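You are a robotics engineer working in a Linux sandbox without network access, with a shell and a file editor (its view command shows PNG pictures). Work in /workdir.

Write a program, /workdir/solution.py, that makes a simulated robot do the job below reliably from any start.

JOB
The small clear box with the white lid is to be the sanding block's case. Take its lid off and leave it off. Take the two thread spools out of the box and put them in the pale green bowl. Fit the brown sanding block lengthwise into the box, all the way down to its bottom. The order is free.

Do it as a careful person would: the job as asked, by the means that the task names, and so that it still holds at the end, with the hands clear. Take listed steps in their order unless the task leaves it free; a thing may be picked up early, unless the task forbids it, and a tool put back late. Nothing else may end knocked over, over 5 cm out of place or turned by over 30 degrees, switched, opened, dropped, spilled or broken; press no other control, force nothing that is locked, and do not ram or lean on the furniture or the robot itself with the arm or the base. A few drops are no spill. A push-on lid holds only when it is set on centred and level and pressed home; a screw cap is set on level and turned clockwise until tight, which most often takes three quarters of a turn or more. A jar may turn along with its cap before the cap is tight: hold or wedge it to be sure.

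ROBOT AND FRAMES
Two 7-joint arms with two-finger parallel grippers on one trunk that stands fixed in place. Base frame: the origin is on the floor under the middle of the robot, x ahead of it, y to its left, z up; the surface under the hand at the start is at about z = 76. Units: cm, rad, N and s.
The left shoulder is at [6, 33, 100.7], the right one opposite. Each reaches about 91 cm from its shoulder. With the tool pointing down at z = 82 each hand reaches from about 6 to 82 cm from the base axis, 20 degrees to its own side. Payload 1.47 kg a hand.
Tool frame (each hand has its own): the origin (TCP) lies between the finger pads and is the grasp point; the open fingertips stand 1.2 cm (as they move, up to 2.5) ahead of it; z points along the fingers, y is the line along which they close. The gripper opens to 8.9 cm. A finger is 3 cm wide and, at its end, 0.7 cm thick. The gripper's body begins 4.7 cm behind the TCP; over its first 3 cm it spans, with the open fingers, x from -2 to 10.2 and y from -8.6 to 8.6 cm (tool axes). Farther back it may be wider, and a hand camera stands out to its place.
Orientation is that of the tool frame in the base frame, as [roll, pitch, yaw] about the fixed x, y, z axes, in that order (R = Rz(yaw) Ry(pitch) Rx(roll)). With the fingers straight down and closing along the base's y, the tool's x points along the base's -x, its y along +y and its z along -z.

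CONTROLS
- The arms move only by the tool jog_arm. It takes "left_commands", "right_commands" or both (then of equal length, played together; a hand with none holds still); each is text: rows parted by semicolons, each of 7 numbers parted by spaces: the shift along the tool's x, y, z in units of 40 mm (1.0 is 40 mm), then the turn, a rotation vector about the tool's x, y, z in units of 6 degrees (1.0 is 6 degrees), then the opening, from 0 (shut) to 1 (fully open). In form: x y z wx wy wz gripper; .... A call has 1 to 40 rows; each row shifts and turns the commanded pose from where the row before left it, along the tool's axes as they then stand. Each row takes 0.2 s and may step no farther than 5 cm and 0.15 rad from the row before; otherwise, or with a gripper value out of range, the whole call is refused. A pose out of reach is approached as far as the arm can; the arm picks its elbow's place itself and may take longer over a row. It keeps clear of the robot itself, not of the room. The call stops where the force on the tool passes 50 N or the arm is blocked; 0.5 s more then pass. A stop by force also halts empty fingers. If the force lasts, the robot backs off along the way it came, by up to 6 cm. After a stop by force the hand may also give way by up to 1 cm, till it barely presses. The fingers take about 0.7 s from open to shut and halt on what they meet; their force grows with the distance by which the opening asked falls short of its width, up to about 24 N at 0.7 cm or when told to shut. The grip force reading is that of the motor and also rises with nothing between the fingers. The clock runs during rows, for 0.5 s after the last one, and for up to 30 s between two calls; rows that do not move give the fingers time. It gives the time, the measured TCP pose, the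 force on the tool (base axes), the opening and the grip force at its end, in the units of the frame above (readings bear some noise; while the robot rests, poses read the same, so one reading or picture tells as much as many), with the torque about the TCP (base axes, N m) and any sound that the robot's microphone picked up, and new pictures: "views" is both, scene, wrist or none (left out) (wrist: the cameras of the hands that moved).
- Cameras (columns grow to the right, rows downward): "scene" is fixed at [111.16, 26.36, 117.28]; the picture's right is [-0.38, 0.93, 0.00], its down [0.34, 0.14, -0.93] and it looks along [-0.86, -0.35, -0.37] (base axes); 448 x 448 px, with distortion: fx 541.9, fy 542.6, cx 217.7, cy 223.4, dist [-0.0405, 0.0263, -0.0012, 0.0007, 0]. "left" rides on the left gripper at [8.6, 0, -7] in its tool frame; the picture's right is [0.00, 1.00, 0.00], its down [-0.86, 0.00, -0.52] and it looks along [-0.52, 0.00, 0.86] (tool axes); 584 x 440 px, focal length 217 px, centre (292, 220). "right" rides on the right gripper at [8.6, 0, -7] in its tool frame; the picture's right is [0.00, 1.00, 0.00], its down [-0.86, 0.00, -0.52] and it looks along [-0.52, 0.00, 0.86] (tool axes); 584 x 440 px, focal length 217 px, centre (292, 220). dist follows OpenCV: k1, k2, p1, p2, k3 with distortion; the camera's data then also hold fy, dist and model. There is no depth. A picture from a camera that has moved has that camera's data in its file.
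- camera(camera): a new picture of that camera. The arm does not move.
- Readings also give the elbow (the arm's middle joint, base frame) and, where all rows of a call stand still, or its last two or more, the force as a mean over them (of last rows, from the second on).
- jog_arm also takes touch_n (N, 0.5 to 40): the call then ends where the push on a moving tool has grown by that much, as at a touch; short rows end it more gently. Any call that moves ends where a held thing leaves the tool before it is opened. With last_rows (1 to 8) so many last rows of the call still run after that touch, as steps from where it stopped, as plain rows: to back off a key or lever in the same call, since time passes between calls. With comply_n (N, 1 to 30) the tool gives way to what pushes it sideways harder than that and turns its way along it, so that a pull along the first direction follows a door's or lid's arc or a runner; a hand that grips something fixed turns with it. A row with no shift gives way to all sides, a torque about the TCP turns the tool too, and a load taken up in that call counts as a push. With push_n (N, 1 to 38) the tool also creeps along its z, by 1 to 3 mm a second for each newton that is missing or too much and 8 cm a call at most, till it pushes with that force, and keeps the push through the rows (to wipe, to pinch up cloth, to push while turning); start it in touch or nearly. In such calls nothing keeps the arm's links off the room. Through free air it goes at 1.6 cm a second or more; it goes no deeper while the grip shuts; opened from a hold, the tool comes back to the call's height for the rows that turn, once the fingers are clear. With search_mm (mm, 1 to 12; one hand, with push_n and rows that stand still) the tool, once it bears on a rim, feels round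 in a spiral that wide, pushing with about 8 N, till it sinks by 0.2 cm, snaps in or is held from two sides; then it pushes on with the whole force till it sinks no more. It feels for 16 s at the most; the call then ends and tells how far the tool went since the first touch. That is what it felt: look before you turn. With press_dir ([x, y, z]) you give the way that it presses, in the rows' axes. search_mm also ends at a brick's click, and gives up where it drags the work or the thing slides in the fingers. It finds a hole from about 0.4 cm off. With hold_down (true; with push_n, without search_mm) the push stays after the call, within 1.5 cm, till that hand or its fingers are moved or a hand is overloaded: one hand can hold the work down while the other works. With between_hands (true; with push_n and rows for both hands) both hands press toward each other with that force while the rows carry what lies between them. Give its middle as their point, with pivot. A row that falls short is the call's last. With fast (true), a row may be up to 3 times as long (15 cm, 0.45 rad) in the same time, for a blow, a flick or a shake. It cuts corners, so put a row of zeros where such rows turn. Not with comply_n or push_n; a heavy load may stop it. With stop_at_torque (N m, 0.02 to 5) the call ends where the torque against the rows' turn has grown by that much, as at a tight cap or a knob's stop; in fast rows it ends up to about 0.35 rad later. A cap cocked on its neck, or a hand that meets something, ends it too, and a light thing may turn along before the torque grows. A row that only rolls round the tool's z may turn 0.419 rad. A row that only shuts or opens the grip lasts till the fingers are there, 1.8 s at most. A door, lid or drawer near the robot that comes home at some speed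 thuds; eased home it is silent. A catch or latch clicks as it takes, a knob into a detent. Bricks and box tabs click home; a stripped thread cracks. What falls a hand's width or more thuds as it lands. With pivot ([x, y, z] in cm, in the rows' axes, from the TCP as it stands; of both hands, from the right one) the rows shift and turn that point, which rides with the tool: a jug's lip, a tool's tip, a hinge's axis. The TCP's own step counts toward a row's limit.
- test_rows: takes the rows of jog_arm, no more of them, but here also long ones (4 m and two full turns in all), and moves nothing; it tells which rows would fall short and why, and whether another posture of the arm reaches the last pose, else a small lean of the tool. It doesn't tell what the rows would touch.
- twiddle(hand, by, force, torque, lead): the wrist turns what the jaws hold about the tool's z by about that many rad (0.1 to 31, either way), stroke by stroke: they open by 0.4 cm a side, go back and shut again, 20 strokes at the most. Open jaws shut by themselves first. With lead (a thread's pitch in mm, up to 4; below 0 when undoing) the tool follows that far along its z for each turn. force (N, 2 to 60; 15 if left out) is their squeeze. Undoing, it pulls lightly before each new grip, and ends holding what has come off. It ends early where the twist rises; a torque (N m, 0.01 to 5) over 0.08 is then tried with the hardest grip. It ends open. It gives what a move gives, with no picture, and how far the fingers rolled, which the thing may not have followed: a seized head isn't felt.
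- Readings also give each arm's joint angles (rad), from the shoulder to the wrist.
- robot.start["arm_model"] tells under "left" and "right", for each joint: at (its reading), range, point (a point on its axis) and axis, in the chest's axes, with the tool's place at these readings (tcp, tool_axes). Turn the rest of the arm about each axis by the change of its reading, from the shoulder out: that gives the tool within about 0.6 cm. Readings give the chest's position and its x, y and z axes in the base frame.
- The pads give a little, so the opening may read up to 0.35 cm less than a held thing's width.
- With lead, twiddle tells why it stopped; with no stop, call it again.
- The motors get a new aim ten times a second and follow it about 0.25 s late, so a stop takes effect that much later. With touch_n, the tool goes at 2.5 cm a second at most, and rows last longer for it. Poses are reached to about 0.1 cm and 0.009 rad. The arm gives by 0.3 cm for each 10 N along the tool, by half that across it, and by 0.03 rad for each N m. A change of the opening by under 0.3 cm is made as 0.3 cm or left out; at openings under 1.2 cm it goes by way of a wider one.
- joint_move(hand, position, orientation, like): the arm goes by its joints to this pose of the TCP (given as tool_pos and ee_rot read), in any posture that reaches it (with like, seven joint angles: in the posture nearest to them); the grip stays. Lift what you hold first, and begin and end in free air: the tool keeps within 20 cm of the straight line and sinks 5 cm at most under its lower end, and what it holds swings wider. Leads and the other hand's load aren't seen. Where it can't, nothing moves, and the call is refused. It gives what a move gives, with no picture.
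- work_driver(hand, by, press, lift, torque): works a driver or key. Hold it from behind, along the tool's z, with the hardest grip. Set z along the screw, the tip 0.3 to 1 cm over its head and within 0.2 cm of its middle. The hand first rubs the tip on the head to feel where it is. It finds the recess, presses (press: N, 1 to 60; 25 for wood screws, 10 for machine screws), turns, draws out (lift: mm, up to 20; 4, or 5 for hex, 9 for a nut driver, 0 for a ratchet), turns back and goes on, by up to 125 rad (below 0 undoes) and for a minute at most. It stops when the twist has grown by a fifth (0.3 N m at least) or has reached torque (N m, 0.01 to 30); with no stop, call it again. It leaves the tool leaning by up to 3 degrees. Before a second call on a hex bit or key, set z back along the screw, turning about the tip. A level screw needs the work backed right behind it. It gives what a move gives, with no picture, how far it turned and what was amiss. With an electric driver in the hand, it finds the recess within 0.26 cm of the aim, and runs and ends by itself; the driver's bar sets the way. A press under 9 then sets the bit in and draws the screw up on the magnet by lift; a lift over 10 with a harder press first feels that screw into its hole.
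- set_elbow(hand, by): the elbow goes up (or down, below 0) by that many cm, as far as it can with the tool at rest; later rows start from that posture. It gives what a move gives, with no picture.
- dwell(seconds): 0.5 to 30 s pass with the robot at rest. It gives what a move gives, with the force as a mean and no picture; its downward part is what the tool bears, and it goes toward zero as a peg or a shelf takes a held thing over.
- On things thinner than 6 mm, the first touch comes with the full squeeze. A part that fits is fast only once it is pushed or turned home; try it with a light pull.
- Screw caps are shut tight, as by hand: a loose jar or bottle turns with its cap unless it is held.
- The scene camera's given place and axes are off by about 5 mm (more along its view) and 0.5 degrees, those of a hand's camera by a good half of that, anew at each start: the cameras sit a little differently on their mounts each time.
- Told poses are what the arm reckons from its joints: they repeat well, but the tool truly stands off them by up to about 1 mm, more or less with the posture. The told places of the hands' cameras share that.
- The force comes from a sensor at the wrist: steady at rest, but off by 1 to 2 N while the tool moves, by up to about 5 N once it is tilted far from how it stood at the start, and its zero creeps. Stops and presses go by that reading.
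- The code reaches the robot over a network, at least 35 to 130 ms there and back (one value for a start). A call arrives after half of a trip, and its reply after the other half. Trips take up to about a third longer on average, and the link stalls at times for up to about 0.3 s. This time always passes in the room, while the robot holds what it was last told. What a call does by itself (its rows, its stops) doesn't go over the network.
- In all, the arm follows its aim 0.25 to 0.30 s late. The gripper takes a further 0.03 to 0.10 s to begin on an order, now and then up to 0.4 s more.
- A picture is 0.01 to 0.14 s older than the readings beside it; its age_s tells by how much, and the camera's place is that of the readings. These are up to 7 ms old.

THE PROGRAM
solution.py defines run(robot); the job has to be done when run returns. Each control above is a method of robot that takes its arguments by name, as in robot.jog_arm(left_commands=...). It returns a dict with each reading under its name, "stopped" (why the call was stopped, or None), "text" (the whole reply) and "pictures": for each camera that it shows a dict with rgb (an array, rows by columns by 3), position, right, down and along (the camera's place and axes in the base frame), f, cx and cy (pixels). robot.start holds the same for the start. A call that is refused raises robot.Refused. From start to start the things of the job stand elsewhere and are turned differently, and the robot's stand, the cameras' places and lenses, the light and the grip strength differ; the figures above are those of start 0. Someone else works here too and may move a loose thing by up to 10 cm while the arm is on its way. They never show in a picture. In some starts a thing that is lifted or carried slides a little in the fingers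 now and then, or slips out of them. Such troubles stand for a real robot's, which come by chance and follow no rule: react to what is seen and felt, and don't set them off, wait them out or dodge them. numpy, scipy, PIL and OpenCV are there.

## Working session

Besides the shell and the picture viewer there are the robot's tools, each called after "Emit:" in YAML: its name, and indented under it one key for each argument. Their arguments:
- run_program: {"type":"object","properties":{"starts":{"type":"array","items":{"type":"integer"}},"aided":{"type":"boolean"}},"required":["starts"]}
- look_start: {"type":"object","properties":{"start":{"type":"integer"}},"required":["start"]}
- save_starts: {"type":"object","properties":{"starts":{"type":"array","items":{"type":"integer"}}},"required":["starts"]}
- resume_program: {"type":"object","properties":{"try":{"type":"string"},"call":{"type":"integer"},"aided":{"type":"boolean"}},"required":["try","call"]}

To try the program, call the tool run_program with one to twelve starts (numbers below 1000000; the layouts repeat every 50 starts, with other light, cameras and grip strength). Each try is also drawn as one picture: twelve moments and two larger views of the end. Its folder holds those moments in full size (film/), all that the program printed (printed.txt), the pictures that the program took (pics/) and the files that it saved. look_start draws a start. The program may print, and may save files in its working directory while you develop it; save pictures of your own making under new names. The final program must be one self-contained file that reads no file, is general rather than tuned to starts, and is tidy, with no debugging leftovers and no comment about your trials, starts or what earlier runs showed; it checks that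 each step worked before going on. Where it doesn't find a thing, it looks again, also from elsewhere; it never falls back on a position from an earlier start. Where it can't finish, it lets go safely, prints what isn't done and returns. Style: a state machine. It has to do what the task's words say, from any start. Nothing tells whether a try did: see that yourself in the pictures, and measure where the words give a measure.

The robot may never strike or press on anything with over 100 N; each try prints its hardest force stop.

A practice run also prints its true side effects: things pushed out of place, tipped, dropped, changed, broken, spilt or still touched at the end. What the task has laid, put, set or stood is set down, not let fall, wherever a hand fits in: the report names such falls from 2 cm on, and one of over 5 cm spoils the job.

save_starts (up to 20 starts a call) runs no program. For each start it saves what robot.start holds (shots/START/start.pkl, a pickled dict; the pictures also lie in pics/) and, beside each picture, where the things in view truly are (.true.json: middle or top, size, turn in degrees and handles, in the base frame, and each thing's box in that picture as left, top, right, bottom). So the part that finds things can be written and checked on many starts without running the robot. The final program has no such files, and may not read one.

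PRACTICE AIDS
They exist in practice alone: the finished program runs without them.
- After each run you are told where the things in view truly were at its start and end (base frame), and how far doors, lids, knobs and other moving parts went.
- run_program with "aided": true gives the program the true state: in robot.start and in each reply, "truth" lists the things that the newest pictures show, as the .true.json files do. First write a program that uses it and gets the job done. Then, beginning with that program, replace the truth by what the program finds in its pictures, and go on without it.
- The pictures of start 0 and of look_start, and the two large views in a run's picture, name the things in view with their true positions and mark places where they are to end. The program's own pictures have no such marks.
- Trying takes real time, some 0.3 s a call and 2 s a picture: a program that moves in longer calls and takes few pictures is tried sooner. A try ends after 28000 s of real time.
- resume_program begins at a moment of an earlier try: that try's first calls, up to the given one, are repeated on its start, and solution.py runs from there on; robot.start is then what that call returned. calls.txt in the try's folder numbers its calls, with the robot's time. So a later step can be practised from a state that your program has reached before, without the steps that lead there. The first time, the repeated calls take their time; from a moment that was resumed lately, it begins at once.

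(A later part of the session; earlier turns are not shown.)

```bash
cd /workdir && cat p2_see.py
```

```text
# ------------------------------------------------------------------------------ vision

def ramp(values, zero, one):
    return np.clip((values - zero) / (one - zero), 0, 1)


def ring(outline, z):
    """Points round an outline at a height."""
    length, width, radius = outline
    angles = np.radians(np.arange(0, 360, 15) + 7.5)
    outward = np.c_[np.cos(angles), np.sin(angles)]
    xy = np.sign(outward) * [length - radius, width - radius] + radius * outward
    return np.c_[xy, np.full(len(xy), z)]


def circle(radius, z):
    return ring((radius, radius, radius), z)


HULLS = {
    'box': np.r_[ring(BOX_RIM, BOX_HEIGHT), ring(BOX_FOOT, 0.2)],
    'lid': np.r_[ring(LID_RIM, -0.15), ring(LID_RIM, -1.1)],
    'bowl': np.r_[circle(BOWL_RADIUS, BOWL_HEIGHT), circle(BOWL_FOOT, 0)],
    'block': np.array([(BLOCK_HALF - 0.2 + bulge) * signs for bulge in 0.18 * np.eye(3)
                       for signs in product((-1, 1), repeat=3)]),
    'spool': np.r_[circle(SPOOL_RADIUS, -SPOOL_HALF), circle(SPOOL_RADIUS, SPOOL_HALF)],
    'fingertip': np.array(list(product((-1.28, 1.28), (-0.38, 0.38), (0, 2.2)))),
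}
ALL = X, Y, Z, YAW, LEAN, SIDE = range(6)
AREA_CORNER, AREA_SIZE = np.array([28.0, -70.0]), np.array([70, 140])

# A colour is the ramps from unlike to like that bound its red, and those that bound its blue.
COLOURS = {
    'brown': ([(0.0, 0.08)], [(-0.12, -0.32)]),
    'white': ([(-0.085, -0.05), (0.05, 0.02)], [(-0.033, -0.058), (-0.2, -0.14)]),
    'pale green': ([(-0.03, -0.085)], [(0.05, 0.0)]),
    'green': ([(-0.12, -0.22)], [(-0.14, -0.3)]),
    'yellow': ([(-0.05, 0.05), (0.4, 0.3)], [(-0.55, -0.8)]),
    'not table': ([], [(-0.008, -0.026)]),
}


@dataclass(frozen=True)
class Sight:
    """What has been learnt about a camera and the table that it sees."""
    camera_error: np.ndarray
    table_colour: np.ndarray
    table_edge: float


class View:
    """A hand camera's picture. Its colours are log ratios to green, less those of the table."""

    def __init__(self, picture, hand, gap, sight):
        self.hand = hand
        self.eye = np.asarray(picture['position']) + (hand.turn @ sight.camera_error if sight else 0)
        self.focal = picture['f']
        self.lens = (np.array([[self.focal, 0, picture['cx'] - 0.5],
                               [0, self.focal, picture['cy'] - 0.5], [0, 0, 1]])
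                     @ [picture['right'], picture['down'], picture['along']])
        logs = np.log(cv2.GaussianBlur(picture['rgb'].astype(np.float32), (0, 0), 1.0) + 2)
        self.light = logs[..., 1]
        self.hidden = np.zeros(self.light.shape, np.uint8)
        self.hide_hand(gap)
        colour = logs[..., ::2] - logs[..., 1:2]
        self.table_colour = sight.table_colour if sight else self.commonest(colour)
        self.red, self.blue = cv2.split((colour - self.table_colour).astype(np.float32))
        self.table_edge = AREA_CORNER[0]
        self.table_edge = sight.table_edge if sight else self.nearest_bare()

    def nearest_bare(self):
        """The x at which the bare table begins."""
        clutter = self.level(self.clutter, TABLE, 1.0)
        bare = (clutter < 1).sum(axis=1) > 0.5 * np.isfinite(clutter).sum(axis=1) + 2
        return AREA_CORNER[0] + np.argmax(bare)

    def commonest(self, colour):
        values = cv2.blur(colour, (5, 5))[self.hidden == 0]
        edges = np.arange(-0.4, 0.4, 0.004)
        counts = cv2.GaussianBlur(np.histogram2d(*values.T, bins=[edges, edges])[0], (0, 0), 1.5)
        peak = edges[list(np.unravel_index(counts.argmax(), counts.shape))] + 0.002
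        return values[np.abs(values - peak).max(axis=1) < 0.015].mean(axis=0)

    def paint(self, image, points, value):
        cv2.fillConvexPoly(image, cv2.convexHull(self.project(points).astype(np.int32)), value)

    def hide(self, points):
        """Leave a convex body's part of the picture out of all fits."""
        self.paint(self.hidden, points, 1)

    def hide_hand(self, gap):
        tip = -fingertip(gap)
        finger = [(-0.1, tip - 0.2), (1.1, tip - 0.2), (-0.1, tip + 5), (1.8, tip + 5)]
        links = [(-0.1, tip + 3.8), (2.2, tip + 3.8), (5, 2.8), (-0.1, 6), (7, 6)]
        for sign, part in product((-1, 1), (finger, links)):
            self.hide(self.hand.world([(x, sign * (gap / 2 + y), z)
                                       for y, z in part for x in (-1.75, 1.75)]))
        self.hide(self.hand.world(list(product((-3, 3), (-9, 9), (4.4, 6)))))

    def project(self, points):
        seen = (np.asarray(points) - self.eye) @ self.lens.T
        return seen[..., :2] / np.maximum(seen[..., 2:], 0.1)

    def masked(self, image):
        return np.where(self.hidden, np.nan, image).astype(np.float32)

    def sample(self, image, points):
        return sample(image, self.project(points))

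    def level(self, image, z, cell):
        """An image as it lies on a level over the table, with x down and y across."""
        steps = np.c_[[0, cell, 0], [cell, 0, 0], np.r_[AREA_CORNER, z] - self.eye]
        size = [round(length / cell) for length in AREA_SIZE[::-1]]
        level = cv2.warpPerspective(image, self.lens @ steps, size, borderValue=math.nan,
                                    flags=cv2.INTER_LINEAR | cv2.WARP_INVERSE_MAP)
        level[:round((self.table_edge - AREA_CORNER[0]) / cell)] = np.nan
        return level

    def likeness(self, colour):
        """How much each pixel looks like a colour, from 0 to 1, and NaN where it is hidden."""
        image = 1.0
        for channel, ramps in zip((self.red, self.blue), COLOURS[colour]):
            for zero, one in ramps:
                image = image * ramp(channel, zero, one)
        return self.masked(image)

    @cached_property
    def clutter(self):
        tint = np.hypot(cv2.blur(self.red, (3, 3)), cv2.blur(self.blue, (3, 3))) / 0.04
        grain = np.abs(self.light - cv2.GaussianBlur(self.light, (0, 0), 2)) / 0.04
        return self.masked(cv2.dilate(np.maximum(tint, grain), np.ones((3, 3))))

    @cached_property
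    def opaque(self):
        """Where the lid, the bowl or the block shows."""
        solid = np.max([self.likeness(colour) for colour in ('white', 'pale green', 'brown')], axis=0)
        return cv2.morphologyEx(np.uint8(cv2.blur(np.nan_to_num(solid), (5, 5)) > 0.85),
                                cv2.MORPH_OPEN, np.ones((17, 17)))

    def is_bare(self, points):
        return bool((self.sample(self.clutter, points) < 1).all())


def sample(image, pixels):
    grid = np.asarray(pixels, np.float32)
    values = cv2.remap(image, grid.reshape(len(grid), -1, 2), None, cv2.INTER_LINEAR,
                       borderMode=cv2.BORDER_CONSTANT, borderValue=math.nan)
    return values.reshape(grid.shape[:-1])


def mean_seen(values, otherwise=0.0):
    seen = values[np.isfinite(values)]
    return float(seen.mean()) if len(seen) else otherwise


@dataclass(frozen=True)
class Match:
    pose: Pose
    shown: float   # share of the silhouette's edge that is in sight
    edged: float   # share of that part which lies on an edge of the image
    filled: float  # mean of the image within the silhouette


def silhouette(view, hull, pose, count=96):
    """Points along a convex body's silhouette, in its own frame, with their outward normals."""
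    pixels = view.project(pose.world(hull))
    corners = cv2.convexHull(pixels.astype(np.float32), returnPoints=False).ravel()
    nexts = np.roll(corners, -1)
    sides = pixels[nexts] - pixels[corners]
    lengths = np.linalg.norm(sides, axis=1) + 1e-6
    along = (np.arange(count) + 0.5) / count * lengths.sum()
    side = np.searchsorted(np.cumsum(lengths), along)
    left = ((np.cumsum(lengths)[side] - along) / lengths[side])[:, None]
    normals = (sides[:, ::-1] * [1, -1] / lengths[:, None])[side]
    return hull[corners[side]] * left + hull[nexts[side]] * (1 - left), normals


def find_edges(image, pixels, normals, reach):
    """Where the image falls most along each normal: offsets, and falls or NaN if hidden."""
    steps = np.arange(-reach - 4, reach + 5)
    profile = sample(image, pixels[:, None] + normals[:, None] * steps[:, None])
    kernel = np.array([0.5, 1, 1, 0, -1, -1, -0.5]) / 2.5
    falls = np.lib.stride_tricks.sliding_window_view(profile, 7, axis=1) @ kernel
    hidden = np.isnan(falls[:, reach + 1])
    falls = np.nan_to_num(falls).clip(0)
    nearness = 1 - 0.3 * np.abs(steps[4:-4]) / reach
    best = (falls[:, 1:-1] * nearness).argmax(axis=1) + 1
    before, peak, after = (falls[np.arange(len(best)), best + k] for k in (-1, 0, 1))
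    fine = 0.5 * (after - before) / np.maximum(2 * peak - before - after, 1e-3)
    return best - reach - 1 + fine.clip(-1, 1), np.where(hidden, np.nan, peak)


def fit(view, shape, image, pose, free, reach=1.5, frame=None):
    """Move a body's free coordinates until its silhouette lies on the edges of the image."""
    def placed(values):
        return Pose.at(*values) if frame is None else frame * Pose.at(*values)

    values = np.array([*pose.pos, pose.yaw, pose.lean, pose.side])
    nudges = np.diag([0.1, 0.1, 0.1, 1, 1, 1])[list(free)]
    scale = view.focal / np.linalg.norm(placed(values).pos - view.eye)
    for span in (reach, reach, 0.6 * reach, 0.4 * reach, 0.3, 0.25):
        span = int(np.clip(span * scale, 2, 45))
        points, normals = silhouette(view, HULLS[shape], placed(values))
        pixels = view.project(placed(values).world(points))
        offsets, falls = find_edges(image, pixels, normals, span)
        slopes = np.array([((view.project(placed(values + nudge).world(points)) - pixels)
                            * normals).sum(axis=1) for nudge in nudges])
        change = np.zeros(len(free))
        for softness in (1.0, 0.4, 0.25):
            misses = (offsets - change @ slopes) / max(1.0, softness * span)
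            weighted = slopes * np.nan_to_num(falls) ** 2 / (1 + misses ** 2) ** 2
            change = np.linalg.solve(weighted @ slopes.T + 0.02 * np.eye(len(free)),
                                     weighted @ offsets)
        values += change.clip(-25, 25) @ nudges
    points, normals = silhouette(view, HULLS[shape], placed(values))
    pixels = view.project(placed(values).world(points))
    _, falls = find_edges(image, pixels, normals, int(np.clip(0.15 * scale, 1, 5)))
    inside = pixels + (pixels.mean(axis=0) - pixels) * np.reshape([0.15, 0.35, 0.6], (3, 1, 1))
    return Match(Pose.at(*values), np.isfinite(falls).mean(), mean_seen(ramp(falls, 0.15, 0.45)),
                 mean_seen(sample(image, inside)))


def best_match(matches, edged, filled=0.7, shown=0.4):
    """The pose of the best among the matches that are good enough, or None."""
    good = [m for m in matches if m.edged > edged and m.filled > filled and m.shown > shown]
    return max(good, key=lambda m: m.edged + 0.3 * m.shown).pose if good else None


def peaks(score, least, apart, most):
    """The cells of the highest peaks of a score, so many cells apart."""
    score, cells = np.nan_to_num(score), []
    while len(cells) < most and score.max() > least:
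        row, column = np.unravel_index(score.argmax(), score.shape)
        cells.append((row, column))
        cv2.circle(score, (int(column), int(row)), apart, 0, -1)
    return cells


def search(view, image, outline, z, most=3):
    """Poses on a level where an outline is best filled by the image and stands out from it."""
    cell = 0.5
    level = np.nan_to_num(view.level(image, z, cell), nan=0.3)
    span = np.arange(-22, 23) * cell
    around = np.stack(np.meshgrid(span, span, [0], indexing='ij'), -1)[:, :, 0]
    yaws = [0] if outline[0] == outline[2] else range(-90, 90, 15)
    scores = []
    for yaw in yaws:
        distance = outline_distance(Pose.at(0, 0, 0, yaw).local(around)[..., :2], outline)
        inside, border = distance < 0, (distance > 0) & (distance < 2)
        scores.append(cv2.filter2D(level, -1, inside / inside.sum() - border / border.sum()))
    turn = np.argmax(scores, axis=0)
    return [Pose.at(*(AREA_CORNER + np.multiply(at, cell)), z, yaws[turn[at]])
            for at in peaks(np.max(scores, axis=0), 0.25, round(1.5 * outline[1] / cell), most)]


def turned_like(pose, before):
    """Among the half turns of a pose about its own axes, the one nearest to an earlier pose."""
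    if pose is None:
        return None
    turns = [pose.turn * signs for signs in ((1, 1, 1), (1, -1, -1), (-1, 1, -1), (-1, -1, 1))]
    like = np.eye(3) if before is None else before.turn
    return Pose.of(pose.pos, max(turns, key=lambda turn: (turn * like).sum() + 9 * turn[2, 2]))


def find_camera_error(view):
    """How far the camera is from its told place, in the hand's frame, by the open fingertips."""
    brightness = np.exp(view.light)
    dark = ramp(brightness / cv2.dilate(brightness, np.ones((31, 31))), 0.85, 0.35)
    tips = np.array([(0, sign * (WIDE_OPEN / 2 + 0.5), -fingertip(WIDE_OPEN)) for sign in (-1, 1)])
    told = view.hand.local(view.eye)
    rays = []
    for tip in tips:
        seeds = [Pose(tip + [x, y, 0]) for x, y in product((-0.6, 0, 0.6), repeat=2)]
        seen = best_match([fit(view, 'fingertip', dark, seed, (X, Y), 0.6, view.hand)
                           for seed in seeds], edged=0.4, filled=0.3)
        if seen is None:
            return None
        rays.append(seen.pos - told)
    across = [np.eye(3) - np.outer(ray, ray) / (ray @ ray) for ray in rays]
    error = np.linalg.solve(sum(across), sum(a @ tip for a, tip in zip(across, tips))) - told
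    return error if np.linalg.norm(error) < 2 else None


def find_bowl(view, before):
    image = view.likeness('pale green')
    seeds = [before] if before else []
    seeds += search(view, image, (BOWL_RADIUS,) * 3, TABLE + BOWL_HEIGHT)
    return best_match([fit(view, 'bowl', image, seed.at_height(TABLE), (X, Y)) for seed in seeds],
                      edged=0.7, shown=0.25)


def fit_box(view, seed):
    """The clear box shows as a faint tint against the table right round it."""
    table = ((np.abs(view.blue) < 0.035) & (view.hidden == 0)).astype(np.float32)
    view.paint(table, seed.world(HULLS['box'] * [1.1, 1.15, 1]), 0)
    around = [cv2.GaussianBlur(image, (0, 0), 16) for image in (table * view.blue, table)]
    image = view.masked(ramp(view.blue - around[0] / (around[1] + 0.01), -0.006, -0.024))
    image[cv2.dilate(view.opaque, np.ones((9, 9))) > 0] = np.nan
    return [fit(view, 'box', image, seed, (X, Y, YAW), reach) for reach in (0.6, 1.5)]


def find_box(view, before):
    clear = view.likeness('not table') * (1 - view.opaque)
    seeds = [before] if before else []
    seeds += search(view, clear, BOX_RIM, TABLE + BOX_HEIGHT - 1, most=4)
    matches = [match for seed in seeds for match in fit_box(view, seed.at_height(TABLE))
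               if match.shown > 0.5 or (before and before.apart(match.pose) < 3)]
    return turned_like(best_match(matches, edged=0.68, filled=0.25, shown=0.2), None)


def fit_at_rest(view, shape, image, level_seeds, free_seeds):
    """A pose in which a body lies level, or a free one if that fits clearly better."""
    matches = [fit(view, shape, image, seed, (X, Y, YAW)) for seed in level_seeds]
    for seed in [] if best_match(matches, edged=0.93) else free_seeds:
        match = fit(view, shape, image, seed, ALL, reach=2.5)
        lowest = match.pose.world(HULLS[shape])[:, 2].min() - TABLE
        if match.shown > 0.7 and -1 < lowest < BOX_HEIGHT + 2.5:
            matches.append(replace(match, edged=match.edged - 0.07))
    return best_match(matches, edged=0.62)


def find_lid(view, before):
    image = view.likeness('white')
    if before and before.tilt > 4:
        same = best_match([fit(view, 'lid', image, before, ALL)], edged=0.7, shown=0.7)
        if same:
            return same
    heights = (LID_ON_BOX, LID_ON_TABLE)
    seeds = [seed for z in heights for seed in search(view, image, LID_RIM, z, most=2)]
    seeds += [before.levelled(z) for z in heights if before]
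    tilted = [replace(seed, side=side) for seed in seeds for side in (-30, 0, 30)]
    return turned_like(fit_at_rest(view, 'lid', image, seeds, tilted), None)


def find_block(view, before):
    image = view.likeness('brown')
    seeds = [before] if before else []
    seeds += search(view, image, (*BLOCK_HALF[:2], 0), TABLE + 2 * BLOCK_HALF[2])
    level = [replace(seed.levelled(TABLE + half), side=side)
             for seed in seeds for half, side in ((BLOCK_HALF[2], 0), (BLOCK_HALF[1], 90))]
    tilted = [replace(seed, side=seed.side + side) for seed in seeds for side in (-45, 0, 45, 90)]
    return turned_like(fit_at_rest(view, 'block', image, level, tilted), before)


def find_held_block(view, held):
    """The block's pose in the frame of the hand that holds it."""
    image = view.likeness('brown')
    pads = Pose.at(0, 0, 1 - fingertip(2 * BLOCK_HALF[1]))
    on_pads = pads.inverse() * Pose(held.pos * [1, 0, 1], lean=held.lean)
    seeds = [replace(pads, lean=sag) * on_pads for sag in (0, -15, 15, -35, 35)]
    return best_match([fit(view, 'block', image, seed, (X, Y, Z, YAW, LEAN), frame=view.hand)
                       for seed in seeds], edged=0.7, shown=0.3)


def upright_spools(view, colour):
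    """Scores and poses of spools that stand under dark holes with a flange's colour round them."""
    thread, flange = view.likeness(colour), view.likeness(FLANGES[colour])
    light = view.masked(view.light)
    usual = np.nanmedian(light)
    cell, top = 0.12, BOTTOM + 2 * SPOOL_HALF - 0.1
    holes = cv2.morphologyEx(np.nan_to_num(view.level(light, top, cell), nan=9),
                             cv2.MORPH_BLACKHAT, np.ones((9, 9), np.uint8))
    tint = np.nan_to_num(view.level(flange, top, cell))
    tint = cv2.blur(tint, (17, 17)) - 0.7 * cv2.blur(tint, (45, 45))
    for at in peaks(cv2.GaussianBlur(ramp(holes, 0.1, 0.7), (0, 0), 2) * ramp(tint, 0.1, 0.45),
                    least=0.12, apart=10, most=16):
        pose = Pose.at(*(AREA_CORNER + np.multiply(at, cell)), top - SPOOL_HALF)
        end = pose.world(np.r_[circle(0.7, SPOOL_HALF), circle(0.95, SPOOL_HALF)])
        shade = view.sample(light, end)
        hole = view.sample(view.light, pose.world(circle(0.1, SPOOL_HALF)))
        end_score = (mean_seen(view.sample(flange, end))
                     * mean_seen(ramp(np.abs(shade - np.roll(shade, 2)), 0.2, 0.1))
                     * ramp(mean_seen(shade) - mean_seen(hole, 9), 0.25, 0.5)
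                     * ramp(mean_seen(shade) - usual, -1.25, -0.95))
        toward = (view.eye - pose.pos)[:2] / np.linalg.norm(view.eye - pose.pos)
        body = np.concatenate([circle(THREAD_RADIUS, z) for z in (-1.2, -0.4, 0.4, 1.2)])
        body = body[body[:, :2] @ toward > 0.3]
        weight = np.clip(np.linalg.norm(toward) - 0.25, 0, 0.35)
        thread_score = mean_seen(view.sample(thread, pose.world(body))) if len(body) else 0.0
        yield (1 - weight) * end_score + weight * thread_score, pose


def spool_scores(view, thread, flange, pose, shifts):
    """How well a spool's thread and near end stand out in their colours, for each shift of it."""
    sight = pose.local(view.eye) / np.linalg.norm(view.eye - pose.pos)
    body = np.concatenate([circle(THREAD_RADIUS, z) for z in np.linspace(-1.5, 1.5, 5)])
    facing = (body[:, :2] @ sight[:2] / THREAD_RADIUS - 0.12).clip(0)
    end = np.concatenate([circle(r, math.copysign(SPOOL_HALF, sight[2])) for r in (0.7, 1.15)])
    near, far = (silhouette(view, HULLS['spool'] * scale, pose, count=32)[0]
                 for scale in ([1.22, 1.22, 1.1], [1.6, 1.6, 1.3]))

    def part(image, points, weights):
        inside, border, around = (
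            np.nan_to_num(view.sample(image, pose.world(where) + shifts[:, None]), nan=0.3)
            for where in (points, near, far))
        return (inside @ weights - 0.5 * border.mean(axis=1)) * ramp(around.mean(axis=1), 0.5, 0.12)

    share = np.clip(facing.mean() / (facing.mean() + abs(sight[2]) / 4.5), 0.25, 0.9)
    return (share * part(thread, body, facing / (facing.sum() + 1))
            + (1 - share) * part(flange, end, np.full(len(end), 1 / len(end))))


def fallen_spools(view, colour):
    """Scores and poses of spools that lie or stand on either end, by their colours alone."""
    thread = view.likeness(colour)
    flange = view.likeness(FLANGES[colour]) * (1 - thread)

    def best(poses, reach, count):
        steps = np.linspace(-reach, reach, count)
        shifts = np.array(list(product(steps, steps, [0])))
        scores = np.array([spool_scores(view, thread, flange, pose, shifts) for pose in poses])
        which = scores.max(axis=1).argmax()
        weights = (scores[which] - scores.max() + 0.03).clip(0)
        return scores.max(), poses[which].shifted(weights @ shifts / weights.sum())

    for spot in (search(view, thread, (THREAD_RADIUS,) * 3, TABLE + SPOOL_HALF)
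                 + search(view, flange, (SPOOL_RADIUS,) * 3, BOTTOM + 2 * SPOOL_HALF)):
        _, pose = best([spot.at_height(BOTTOM + SPOOL_HALF - 0.1)], 1.8, 13)
        yield best([pose], 0.4, 9)
        lying = replace(spot.at_height(BOTTOM + SPOOL_RADIUS - 0.2), lean=90)
        _, pose = best([replace(lying, yaw=yaw) for yaw in range(0, 180, 20)], 1.6, 9)
        yield best([replace(pose, yaw=pose.yaw + turn) for turn in range(-16, 17, 4)], 0.45, 7)


def find_spool(view, before, colour):
    """A spool that stands, with no lean, or lies along its yaw."""
    found = [(score + 0.12 * bool(before and before.apart(pose) < 2), pose)
             for kind in (upright_spools, fallen_spools) for score, pose in kind(view, colour)]
    score, spool = max(found, key=lambda item: item[0], default=(0, None))
    if score < 0.62:
        return None
    yaw = before.yaw if before else 0.0
    return replace(spool, yaw=yaw + wrap(spool.yaw - yaw, 180)) if spool.lean else spool


def locate(view, name, before):
    """Where a view shows a thing, or None. Its earlier pose, if any, is tried among others."""
    if name in THREADS:
        return find_spool(view, before, name)
    finders = {'box': find_box, 'lid': find_lid, 'bowl': find_bowl, 'block': find_block}
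    return finders[name](view, before)
```

```bash
cd /workdir && cat p3_arm.py p4_plan.py
```

```text
# ------------------------------------------------------------------------------- hands

class Link:
    """The robot, with its newest readings."""

    def __init__(self, robot):
        self.robot = robot
        self.readings = robot.start

    def jog(self, **arguments):
        try:
            self.readings = self.robot.jog_arm(**arguments)
        except self.robot.Refused as refusal:
            raise Setback(f'a move was refused: {refusal}') from refusal
        return self.readings['stopped']


class Hand:
    """One arm with its gripper and its camera."""

    def __init__(self, link, name):
        self.link = link
        self.name = name
        self.opening = WIDE_OPEN
        self.held_width = None
        self.sight = None
        self.home = Pose.at(40, 50 * SIDES[name], 104)
        self.wound = SIDES[name] * math.degrees(self.reading('joint angles')[6])

    def reading(self, what):
        return self.link.readings[f'{self.name}_{what}']

    @property
    def pose(self):
        """The hand's pose, its yaw counted the way that the wrist is wound."""
        turn = Rotation.from_euler('xyz', self.reading('ee_rot')).as_matrix() @ TOOL_AXES
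        pose = Pose.of(self.reading('tool_pos'), turn)
        return replace(pose, yaw=self.wound + wrap(pose.yaw - self.wound))

    @property
    def gap(self):
        return self.reading('finger_gap')

    def rows(self, goal, step):
        start = self.pose
        first = np.array([start.yaw, start.lean, start.side])
        swing = np.array([wrap(goal.yaw), goal.lean, goal.side]) - first
        shift = goal.pos - start.pos
        self.wound = first[0] + swing[0] / 2
        count = max(1, math.ceil(np.linalg.norm(shift) / step),
                    math.ceil(np.linalg.norm(swing) / 7.0))
        path = [Pose(start.pos + t * shift, *(first + t * swing))
                for t in np.linspace(0, 1, count + 1)]
        rows = []
        for a, b in zip(path, path[1:]):
            turn = Rotation.from_matrix(a.turn.T @ b.turn).as_rotvec(degrees=True)
            rows.append([*(TOOL_AXES @ a.local(b.pos) / 4), *(TOOL_AXES @ turn / 6)])
        return rows

    def jog(self, rows, **options):
        grip = min(1.0, self.opening / WIDE_OPEN)
        text = '; '.join(' '.join(f'{value:.5f}' for value in (*row, grip)) for row in rows)
        stopped = self.link.jog(**{f'{self.name}_commands': text}, **options)
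        if self.held_width is not None and self.gap < 0.4 * self.held_width:
            self.held_width = None
            raise Setback(f'the {self.name} hand lost what it held')
        return stopped

    def go(self, goal, step=3.5, touch=None):
        """Move in a straight line, step cm a row. Tell whether a touch ended the move."""
        options = {} if touch is None else {'touch_n': touch}
        for _ in range(4):
            rows = self.rows(goal, step)
            stopped = self.jog(rows[:40], **options)
            if stopped and 'left the tool' not in stopped:
                if touch is None:
                    raise Setback(f'the {self.name} hand met something')
                return True
            if not stopped and len(rows) <= 40:
                break
        if np.linalg.norm(self.pose.pos - goal.pos) > 1.0:
            raise Setback(f'the {self.name} hand fell short of its goal')
        return False

    def travel(self, goal, height=TRAVEL_HEIGHT):
        """Go to a pose over the top of the things on the table."""
        if self.pose.apart(goal) < 2 and abs(self.pose.yaw - goal.yaw) < 15:
            self.go(goal)
            return
        if self.pose.pos[2] < height - 0.5:
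            self.go(self.pose.at_height(height), step=2)
        self.go(goal.at_height(max(height, goal.pos[2])))
        if goal.pos[2] < height:
            self.go(goal, step=2)

    def lower(self, goal, beyond=1.0, up=(0, 0, 1)):
        """Sink until a touch. Give the height over the goal there, or None for no touch."""
        def height():
            return (self.pose.pos - goal.pos) @ up

        touched = height() > 1.2 and self.go(goal.shifted(np.multiply(up, 1.2)), step=0.5, touch=4)
        if touched or self.go(goal.shifted(np.multiply(up, -beyond)), step=0.15, touch=3):
            return height()
        return None

    def open(self, gap=WIDE_OPEN):
        self.held_width = None
        if gap != self.opening:
            self.opening = gap
            self.jog([[0] * 6] * 3)

    def grip(self, width, slack):
        """Shut the fingers on something of about this width."""
        self.open(0.0)
        if abs(self.gap - width) > slack:
            raise Setback(f'the {self.name} fingers stopped at {self.gap:.1f} cm')
        self.held_width = self.gap

    def release(self, margin=1.0):
        """Open a little, but so far that no spool stays caught by its flanges."""
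        width = max(self.gap, 2 * SPOOL_RADIUS) if self.gap > 0.6 else 0.3
        self.open(min(WIDE_OPEN, width + margin))

    def look(self):
        picture = self.link.robot.camera(camera=self.name)['pictures'][self.name]
        return View(picture, self.pose, self.gap, self.sight)


# ---------------------------------------------------------------------------- planning

MORE_LEAN = (0, 8, 16)  # added leans that let a hand reach farther
TIPPING_ROLL = 40       # a block on its edge tips flat when it is let go at this roll


@dataclass(frozen=True)
class Grasp:
    pose: Pose
    rest: Pose           # the hand's tilt with which the thing can be set down on the table
    width: float
    opening: float
    cost: float
    feel: float = 0.0    # how much higher or lower than the pose the fingers may come to rest
    slack: float = 0.7   # how much the gap of the shut fingers may differ from the width
    hand: str = ''
    direct: bool = True  # whether the same hand can take the thing on to its goal


def clearance(things, points, but=None, within=None):
    """Least distance of the points from the known things, negative inside of them.

    The box and the bowl count as solid, except for the one that the points are to be within.
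    """
    least = math.inf
    for name, pose in things.items():
        if name == but:
            continue
        local = pose.local(points)
        xy, z = local[:, :2], local[:, 2]
        if name == 'box':
            depth = BOX_HEIGHT - z
            inner = -outline_distance(xy, BOX_MOUTH) - 0.08 * depth.clip(0)
            outer = outline_distance(xy, BOX_RIM) + 0.15 * (depth - 0.5).clip(0)
            gaps = [inner if name == within else outer, -depth]
        elif name == 'bowl':
            outer = np.hypot(*xy.T) - np.interp(z, [0, BOWL_HEIGHT], [BOWL_FOOT, BOWL_RADIUS])
            gaps = [(-outer if name == within else outer) - 0.2, z - BOWL_HEIGHT]
        elif name == 'lid':
            gaps = [outline_distance(xy, LID_RIM), z]
        elif name == 'block':
            gaps = (np.abs(local) - BLOCK_HALF).T
        else:
            gaps = [np.hypot(*xy.T) - SPOOL_RADIUS, np.abs(z) - SPOOL_HALF]
        least = min(least, np.max(gaps, axis=0).min())
    return least


def container(things, name):
    """The box if a thing is in it or over it, else None."""
    place = things['box'].local(things[name].pos)
    return 'box' if outline_distance(place[:2], BOX_MOUTH) < 0 else None


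def tips_at(tips, width):
    """The hand's pose that has the fingertips, this far apart, at the given pose."""
    return tips.backed(fingertip(width))


def strain(name, pose):
    """A cost that grows as the arm nears the end of its reach."""
    spare = spare_reach(name, pose)
    return math.inf if spare < 0 else 0.5 * max(0.0, 3 - spare)


def easiest(names, poses):
    """The hand and the pose that are reached best, with a liking for the earlier ones."""
    options = list(product(names, poses))
    costs = [strain(*option) + 0.2 * rank for rank, option in enumerate(options)]
    return options[int(np.argmin(costs))] if min(costs) < math.inf else None


def crowding(room):
    """A cost for having little room, or less than none."""
    return 4 * max(0.0, 1 - room) + 25 * max(0.0, -room)


def hover_over(pose):
    """From where a hand comes down to a pose, along its fingers."""
    return pose.backed(max(4.0, TABLE + 10.5 - pose.pos[2]) / pose.turn[2, 2])


def ranked(things, name, options, onward):
    """The grasps that have room, by each hand, the best first. Onward is the cost of going on."""
    grasps, within = [], container(things, name)
    for option in options:
        pose = replace(option.pose, yaw=wrap(option.pose.yaw))
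        hands = [hand for hand in SIDES if strain(hand, pose) < math.inf]
        points = pose.world(hand_points(option.opening))
        if not hands or pose.tilt > 55 or points[:, 2].min() < TABLE + 0.2:
            continue
        room = clearance(things, points, name, within)
        cost = option.cost + crowding(room) + (pose.yaw / 90) ** 2
        for hand in hands:
            if room > -0.4 and spare_reach(hand, hover_over(pose)) > -1:
                further = onward(hand, pose)
                grasps.append(replace(option, pose=pose, hand=hand, direct=further < math.inf,
                                      cost=cost + strain(hand, pose) + min(further, 15)))
    return sorted(grasps, key=lambda grasp: grasp.cost)


def label(name):
    return f'{name} spool' if name in THREADS else name


def hull(name):
    return HULLS['spool' if name in THREADS else name]


def underside(name, pose):
    """The height of a thing's lowest point."""
    return pose.world(hull(name))[:, 2].min()


def summit(name, pose):
    """The middle of a thing's highest part."""
    points = pose.world(hull(name))
    return np.average(points, axis=0, weights=ramp(points[:, 2] - points[:, 2].max(), -1, 0))


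def standing_on(spot, name, tilt, held):
    """The pose of a hand, of a given tilt, that has its held thing stand on a spot."""
    thing = tilt * held
    return tilt.shifted(np.subtract(spot, [*thing.pos[:2], underside(name, thing)]))


def lid_pinch(lid, side):
    """A grasp of the raised rim on one of the lid's long sides.

    The hand is rolled outward, so that the inner finger stays down in the recess as it shuts.
    """
    tips = Pose.at(-2.5, side * (LID_RIM[1] - 0.7), -0.6, side=-side * 8)
    return Grasp(tips_at(lid * tips, 3.0), tips, width=1.0, opening=3.0, cost=0.0, feel=1.0,
                 slack=0.85)


def lid_grasps(things, name):
    """Pinches of a loose lid, with a liking for its higher side."""
    pinches = [lid_pinch(things[name] * Pose.at(0, 0, 0, turn), side)
               for turn, side in product((0, 180), (-1, 1))]
    options = [replace(pinch, cost=TABLE - pinch.pose.pos[2]) for pinch in pinches]
    return ranked(things, name, options, lambda hand, _: 5 * (hand == 'left'))


def spool_grasps(things, name):
    spool = things[name]
    options = []

    def offer(tips, width, play, cost):
        rest = Pose(tips.pos, lean=tips.lean)
        options.append(Grasp(tips_at(tips, width), rest, width, round(width + play, 1), cost,
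                             slack=2.0))

    if spool.lean == 0:
        for turn, lean, side, off in product(range(-90, 91, 15), (0, 10, 20, -15), (0, -12, 12),
                                             (0, -0.7, 0.7)):
            pads = Pose(spool.pos, things['box'].yaw + turn, lean, side).raised(SPOOL_HALF)
            offer(pads * Pose.at(off, 0, -SPOOL_HALF), 2 * SPOOL_RADIUS, 1.3,
                  abs(lean) / 20 + abs(side) / 4 + 4 * abs(off))
    else:
        for turn, lean, side, off, play in product(range(0, 360, 30), (0, 20, 40, -20),
                                                   (0, -10, 10, -20, 20), (0, -0.9, 0.9), (1.6, 0.9)):
            if turn % 180 == 0 and off == 0:
                continue  # a finger would stick between the flanges
            pads = Pose(spool.pos, spool.yaw + turn) * Pose.at(off, 0, 0, 0, lean, side)
            width = np.ptp(spool.world(hull(name)) @ Pose(spool.pos, pads.yaw).turn[:, 1])
            dip = np.abs(pads.turn[2, :2]) @ [FINGER_HALF, (width + play) / 2 + 0.7]
            offer(pads.backed((dip + 0.3 - SPOOL_RADIUS) / pads.turn[2, 2]), width, play,
                  (lean / 20) ** 2 + abs(side) / 4 + 2 * abs(off) + 4 * bool(turn % 90) - 3 * play)

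    def onward(hand, pose):
        bowl, held = things['bowl'].at_height(BOTTOM), pose.inverse() * spool
        tilts = {more: Pose(bowl.pos, heading(hand, bowl), pose.lean + more) for more in MORE_LEAN}
        return min(strain(hand, standing_on(bowl.pos, name, tilt, held)) + more / 10
                   for more, tilt in tilts.items())

    return ranked(things, name, options, onward)


def plan_put(things, name, grasp, held):
    """The hand's pose that sets a held spool in the bowl, with room for the other one, or None."""
    bowl = things['bowl'].at_height(BOTTOM)
    others = {other: things[other] for other in THREADS if other in things and other != name}
    ahead = heading(grasp.hand, bowl)
    best, least = None, math.inf
    for way, radius, turn, more in product(range(-180, 180, 30), (1.7, 2.1),
                                           range(-90, 91, 30), MORE_LEAN):
        spot = Pose(bowl.pos, ahead + way).world([-radius, 0, 0])
        pose = standing_on(spot, name, Pose(spot, wrap(ahead + turn), grasp.rest.lean + more), held)
        cost = strain(grasp.hand, pose) + more / 10 + abs(turn) / 60 + abs(way) / 360 + 4 * radius
        if cost < least:
            cost += (crowding(clearance(things, pose.world(hand_points(grasp.opening)), name, 'bowl'))
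                     + crowding(clearance(others, (pose * held).world(hull(name) * [1, 1, 0.4]))))
        if cost < least:
            best, least = pose, cost
    return best


def block_grasps(things, name):
    block = things[name]
    on_edge = abs(block.turn[2, 1]) > abs(block.turn[2, 2])
    roll = math.copysign(90, -block.turn[2, 1]) if on_edge else 0
    frame = block * Pose.at(0, 0, 0, side=roll)
    _, half_width, half_height = BLOCK_HALF[[0, 2, 1]] if on_edge else BLOCK_HALF
    width = 2 * half_width
    options = []
    for turn, along, lean, side, play in product((0, 180), (-3.7, 0, 3.7), range(-30, 46, 15),
                                                 (0, -10, 10, -20, 20), (1.6, 0.9)):
        dip = (FINGER_HALF * abs(math.sin(math.radians(lean)))
               + (width + play) / 2 * abs(math.sin(math.radians(side))))
        depth = min(1.9, 2.55 - dip)
        if depth > 0.9:
            tips = Pose.at(along, 0, half_height - depth, 0, lean, side)
            pose = frame * Pose.at(0, 0, 0, turn) * tips_at(tips, width)
            rest = replace(tips, side=side - math.copysign(TIPPING_ROLL * on_edge, side))
            cost = abs(side) / 3 + (lean / 45) ** 2 + abs(along) / 4 - 2 * play
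            options.append(Grasp(pose, rest, width, width + play, cost))

    def onward(hand, pose):
        held = held_block(pose, block)
        if abs(held.turn[2, 1]) > 0.1 or abs(held.local([0, 0, -fingertip(width)])[0]) < 2:
            return math.inf
        entry = plan_entry(things['box'], held)
        return strain(hand, entry.hand) + 2 * entry.short + (entry.hand.lean / 30) ** 2

    return ranked(things, name, options, onward)


def held_block(hand, block):
    """The block's pose in a hand's frame, its x axis toward the camera's side."""
    held = hand.inverse() * block
    return held if abs(held.yaw) < 90 else held * Pose.at(0, 0, 0, 180)


@dataclass(frozen=True)
class Entry:
    hand: Pose    # where the hand lets go
    way: int      # toward which end of the box the block slopes down
    short: float  # how far the block's low end then is over the bottom
    spare: float  # how much deeper the fingers may go before they wedge in the box


def plan_entry(box, held):
    """Slope the block so that its free end is on the bottom and the fingers over the rim."""
    reach = fingertip(2 * BLOCK_HALF[1])
    tips = held.local([[-FINGER_HALF, 0, -reach], [FINGER_HALF, 0, -reach]])
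    way = -1 if tips[:, 0].mean() > 0 else 1
    corner = BLOCK_HALF * [way, 0, -1]
    for slope in range(24, 37):
        block = Pose.at(0, 0, 0, box.yaw, -way * slope)
        foot = 5.7 - 2 * BLOCK_HALF[2] * math.sin(math.radians(slope))
        block = block.shifted(box.world([way * foot, 0, BOTTOM - TABLE]) - block.world(corner))
        spare = block.world(tips)[:, 2].min() - (TABLE + BOX_HEIGHT)
        if spare > 0.25:
            break
    short = max(0.0, -spare)
    return Entry((block * held.inverse()).raised(short), way, short, spare + short)


def plan_drag(things, name, overview):
    """The most room that a short shift can give a thing, and that shift."""
    within = container(things, name)
    points = things[name].world(hull(name))

    def room(shift):
        to_edge = points[:, 0].min() + shift[0] - overview.table_edge + 3
        return min(clearance(things, points + shift, name, within), to_edge)

    shift = max((Pose.at(0, 0, 0, way).world([2.5 if within else 4, 0, 0])
                 for way in range(0, 360, 20)), key=room)
    across = things[name].turn[:, 1]
    if name == 'block' and within and 0.4 < abs(across[2]) < 0.95:  # it leans: draw it upright
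        shift = across * [1, 1, 0] * math.copysign(2 * BLOCK_HALF[1], -across[2])
    return room(shift), shift


def free_spot(things, name, overview, half, cost):
    """The place of least cost where the table is bare for a thing of this half size."""
    patch = np.array(list(product(*(np.linspace(-h, h, int(2 * h) + 1) for h in half), [0])))
    spots = [Pose.at(x, y, TABLE) for x, y in product(range(36, 76, 2), range(-56, 48, 2))]
    for spot in sorted((spot for spot in spots if cost(spot) < math.inf), key=cost):
        points = spot.world(patch)
        if (overview.is_bare(points)
                and min(clearance(things, points + [0, 0, z], but=name) for z in (1, 4.8)) > 1):
            return spot
    raise Setback(f'there is no free place for the {label(name)}')
```

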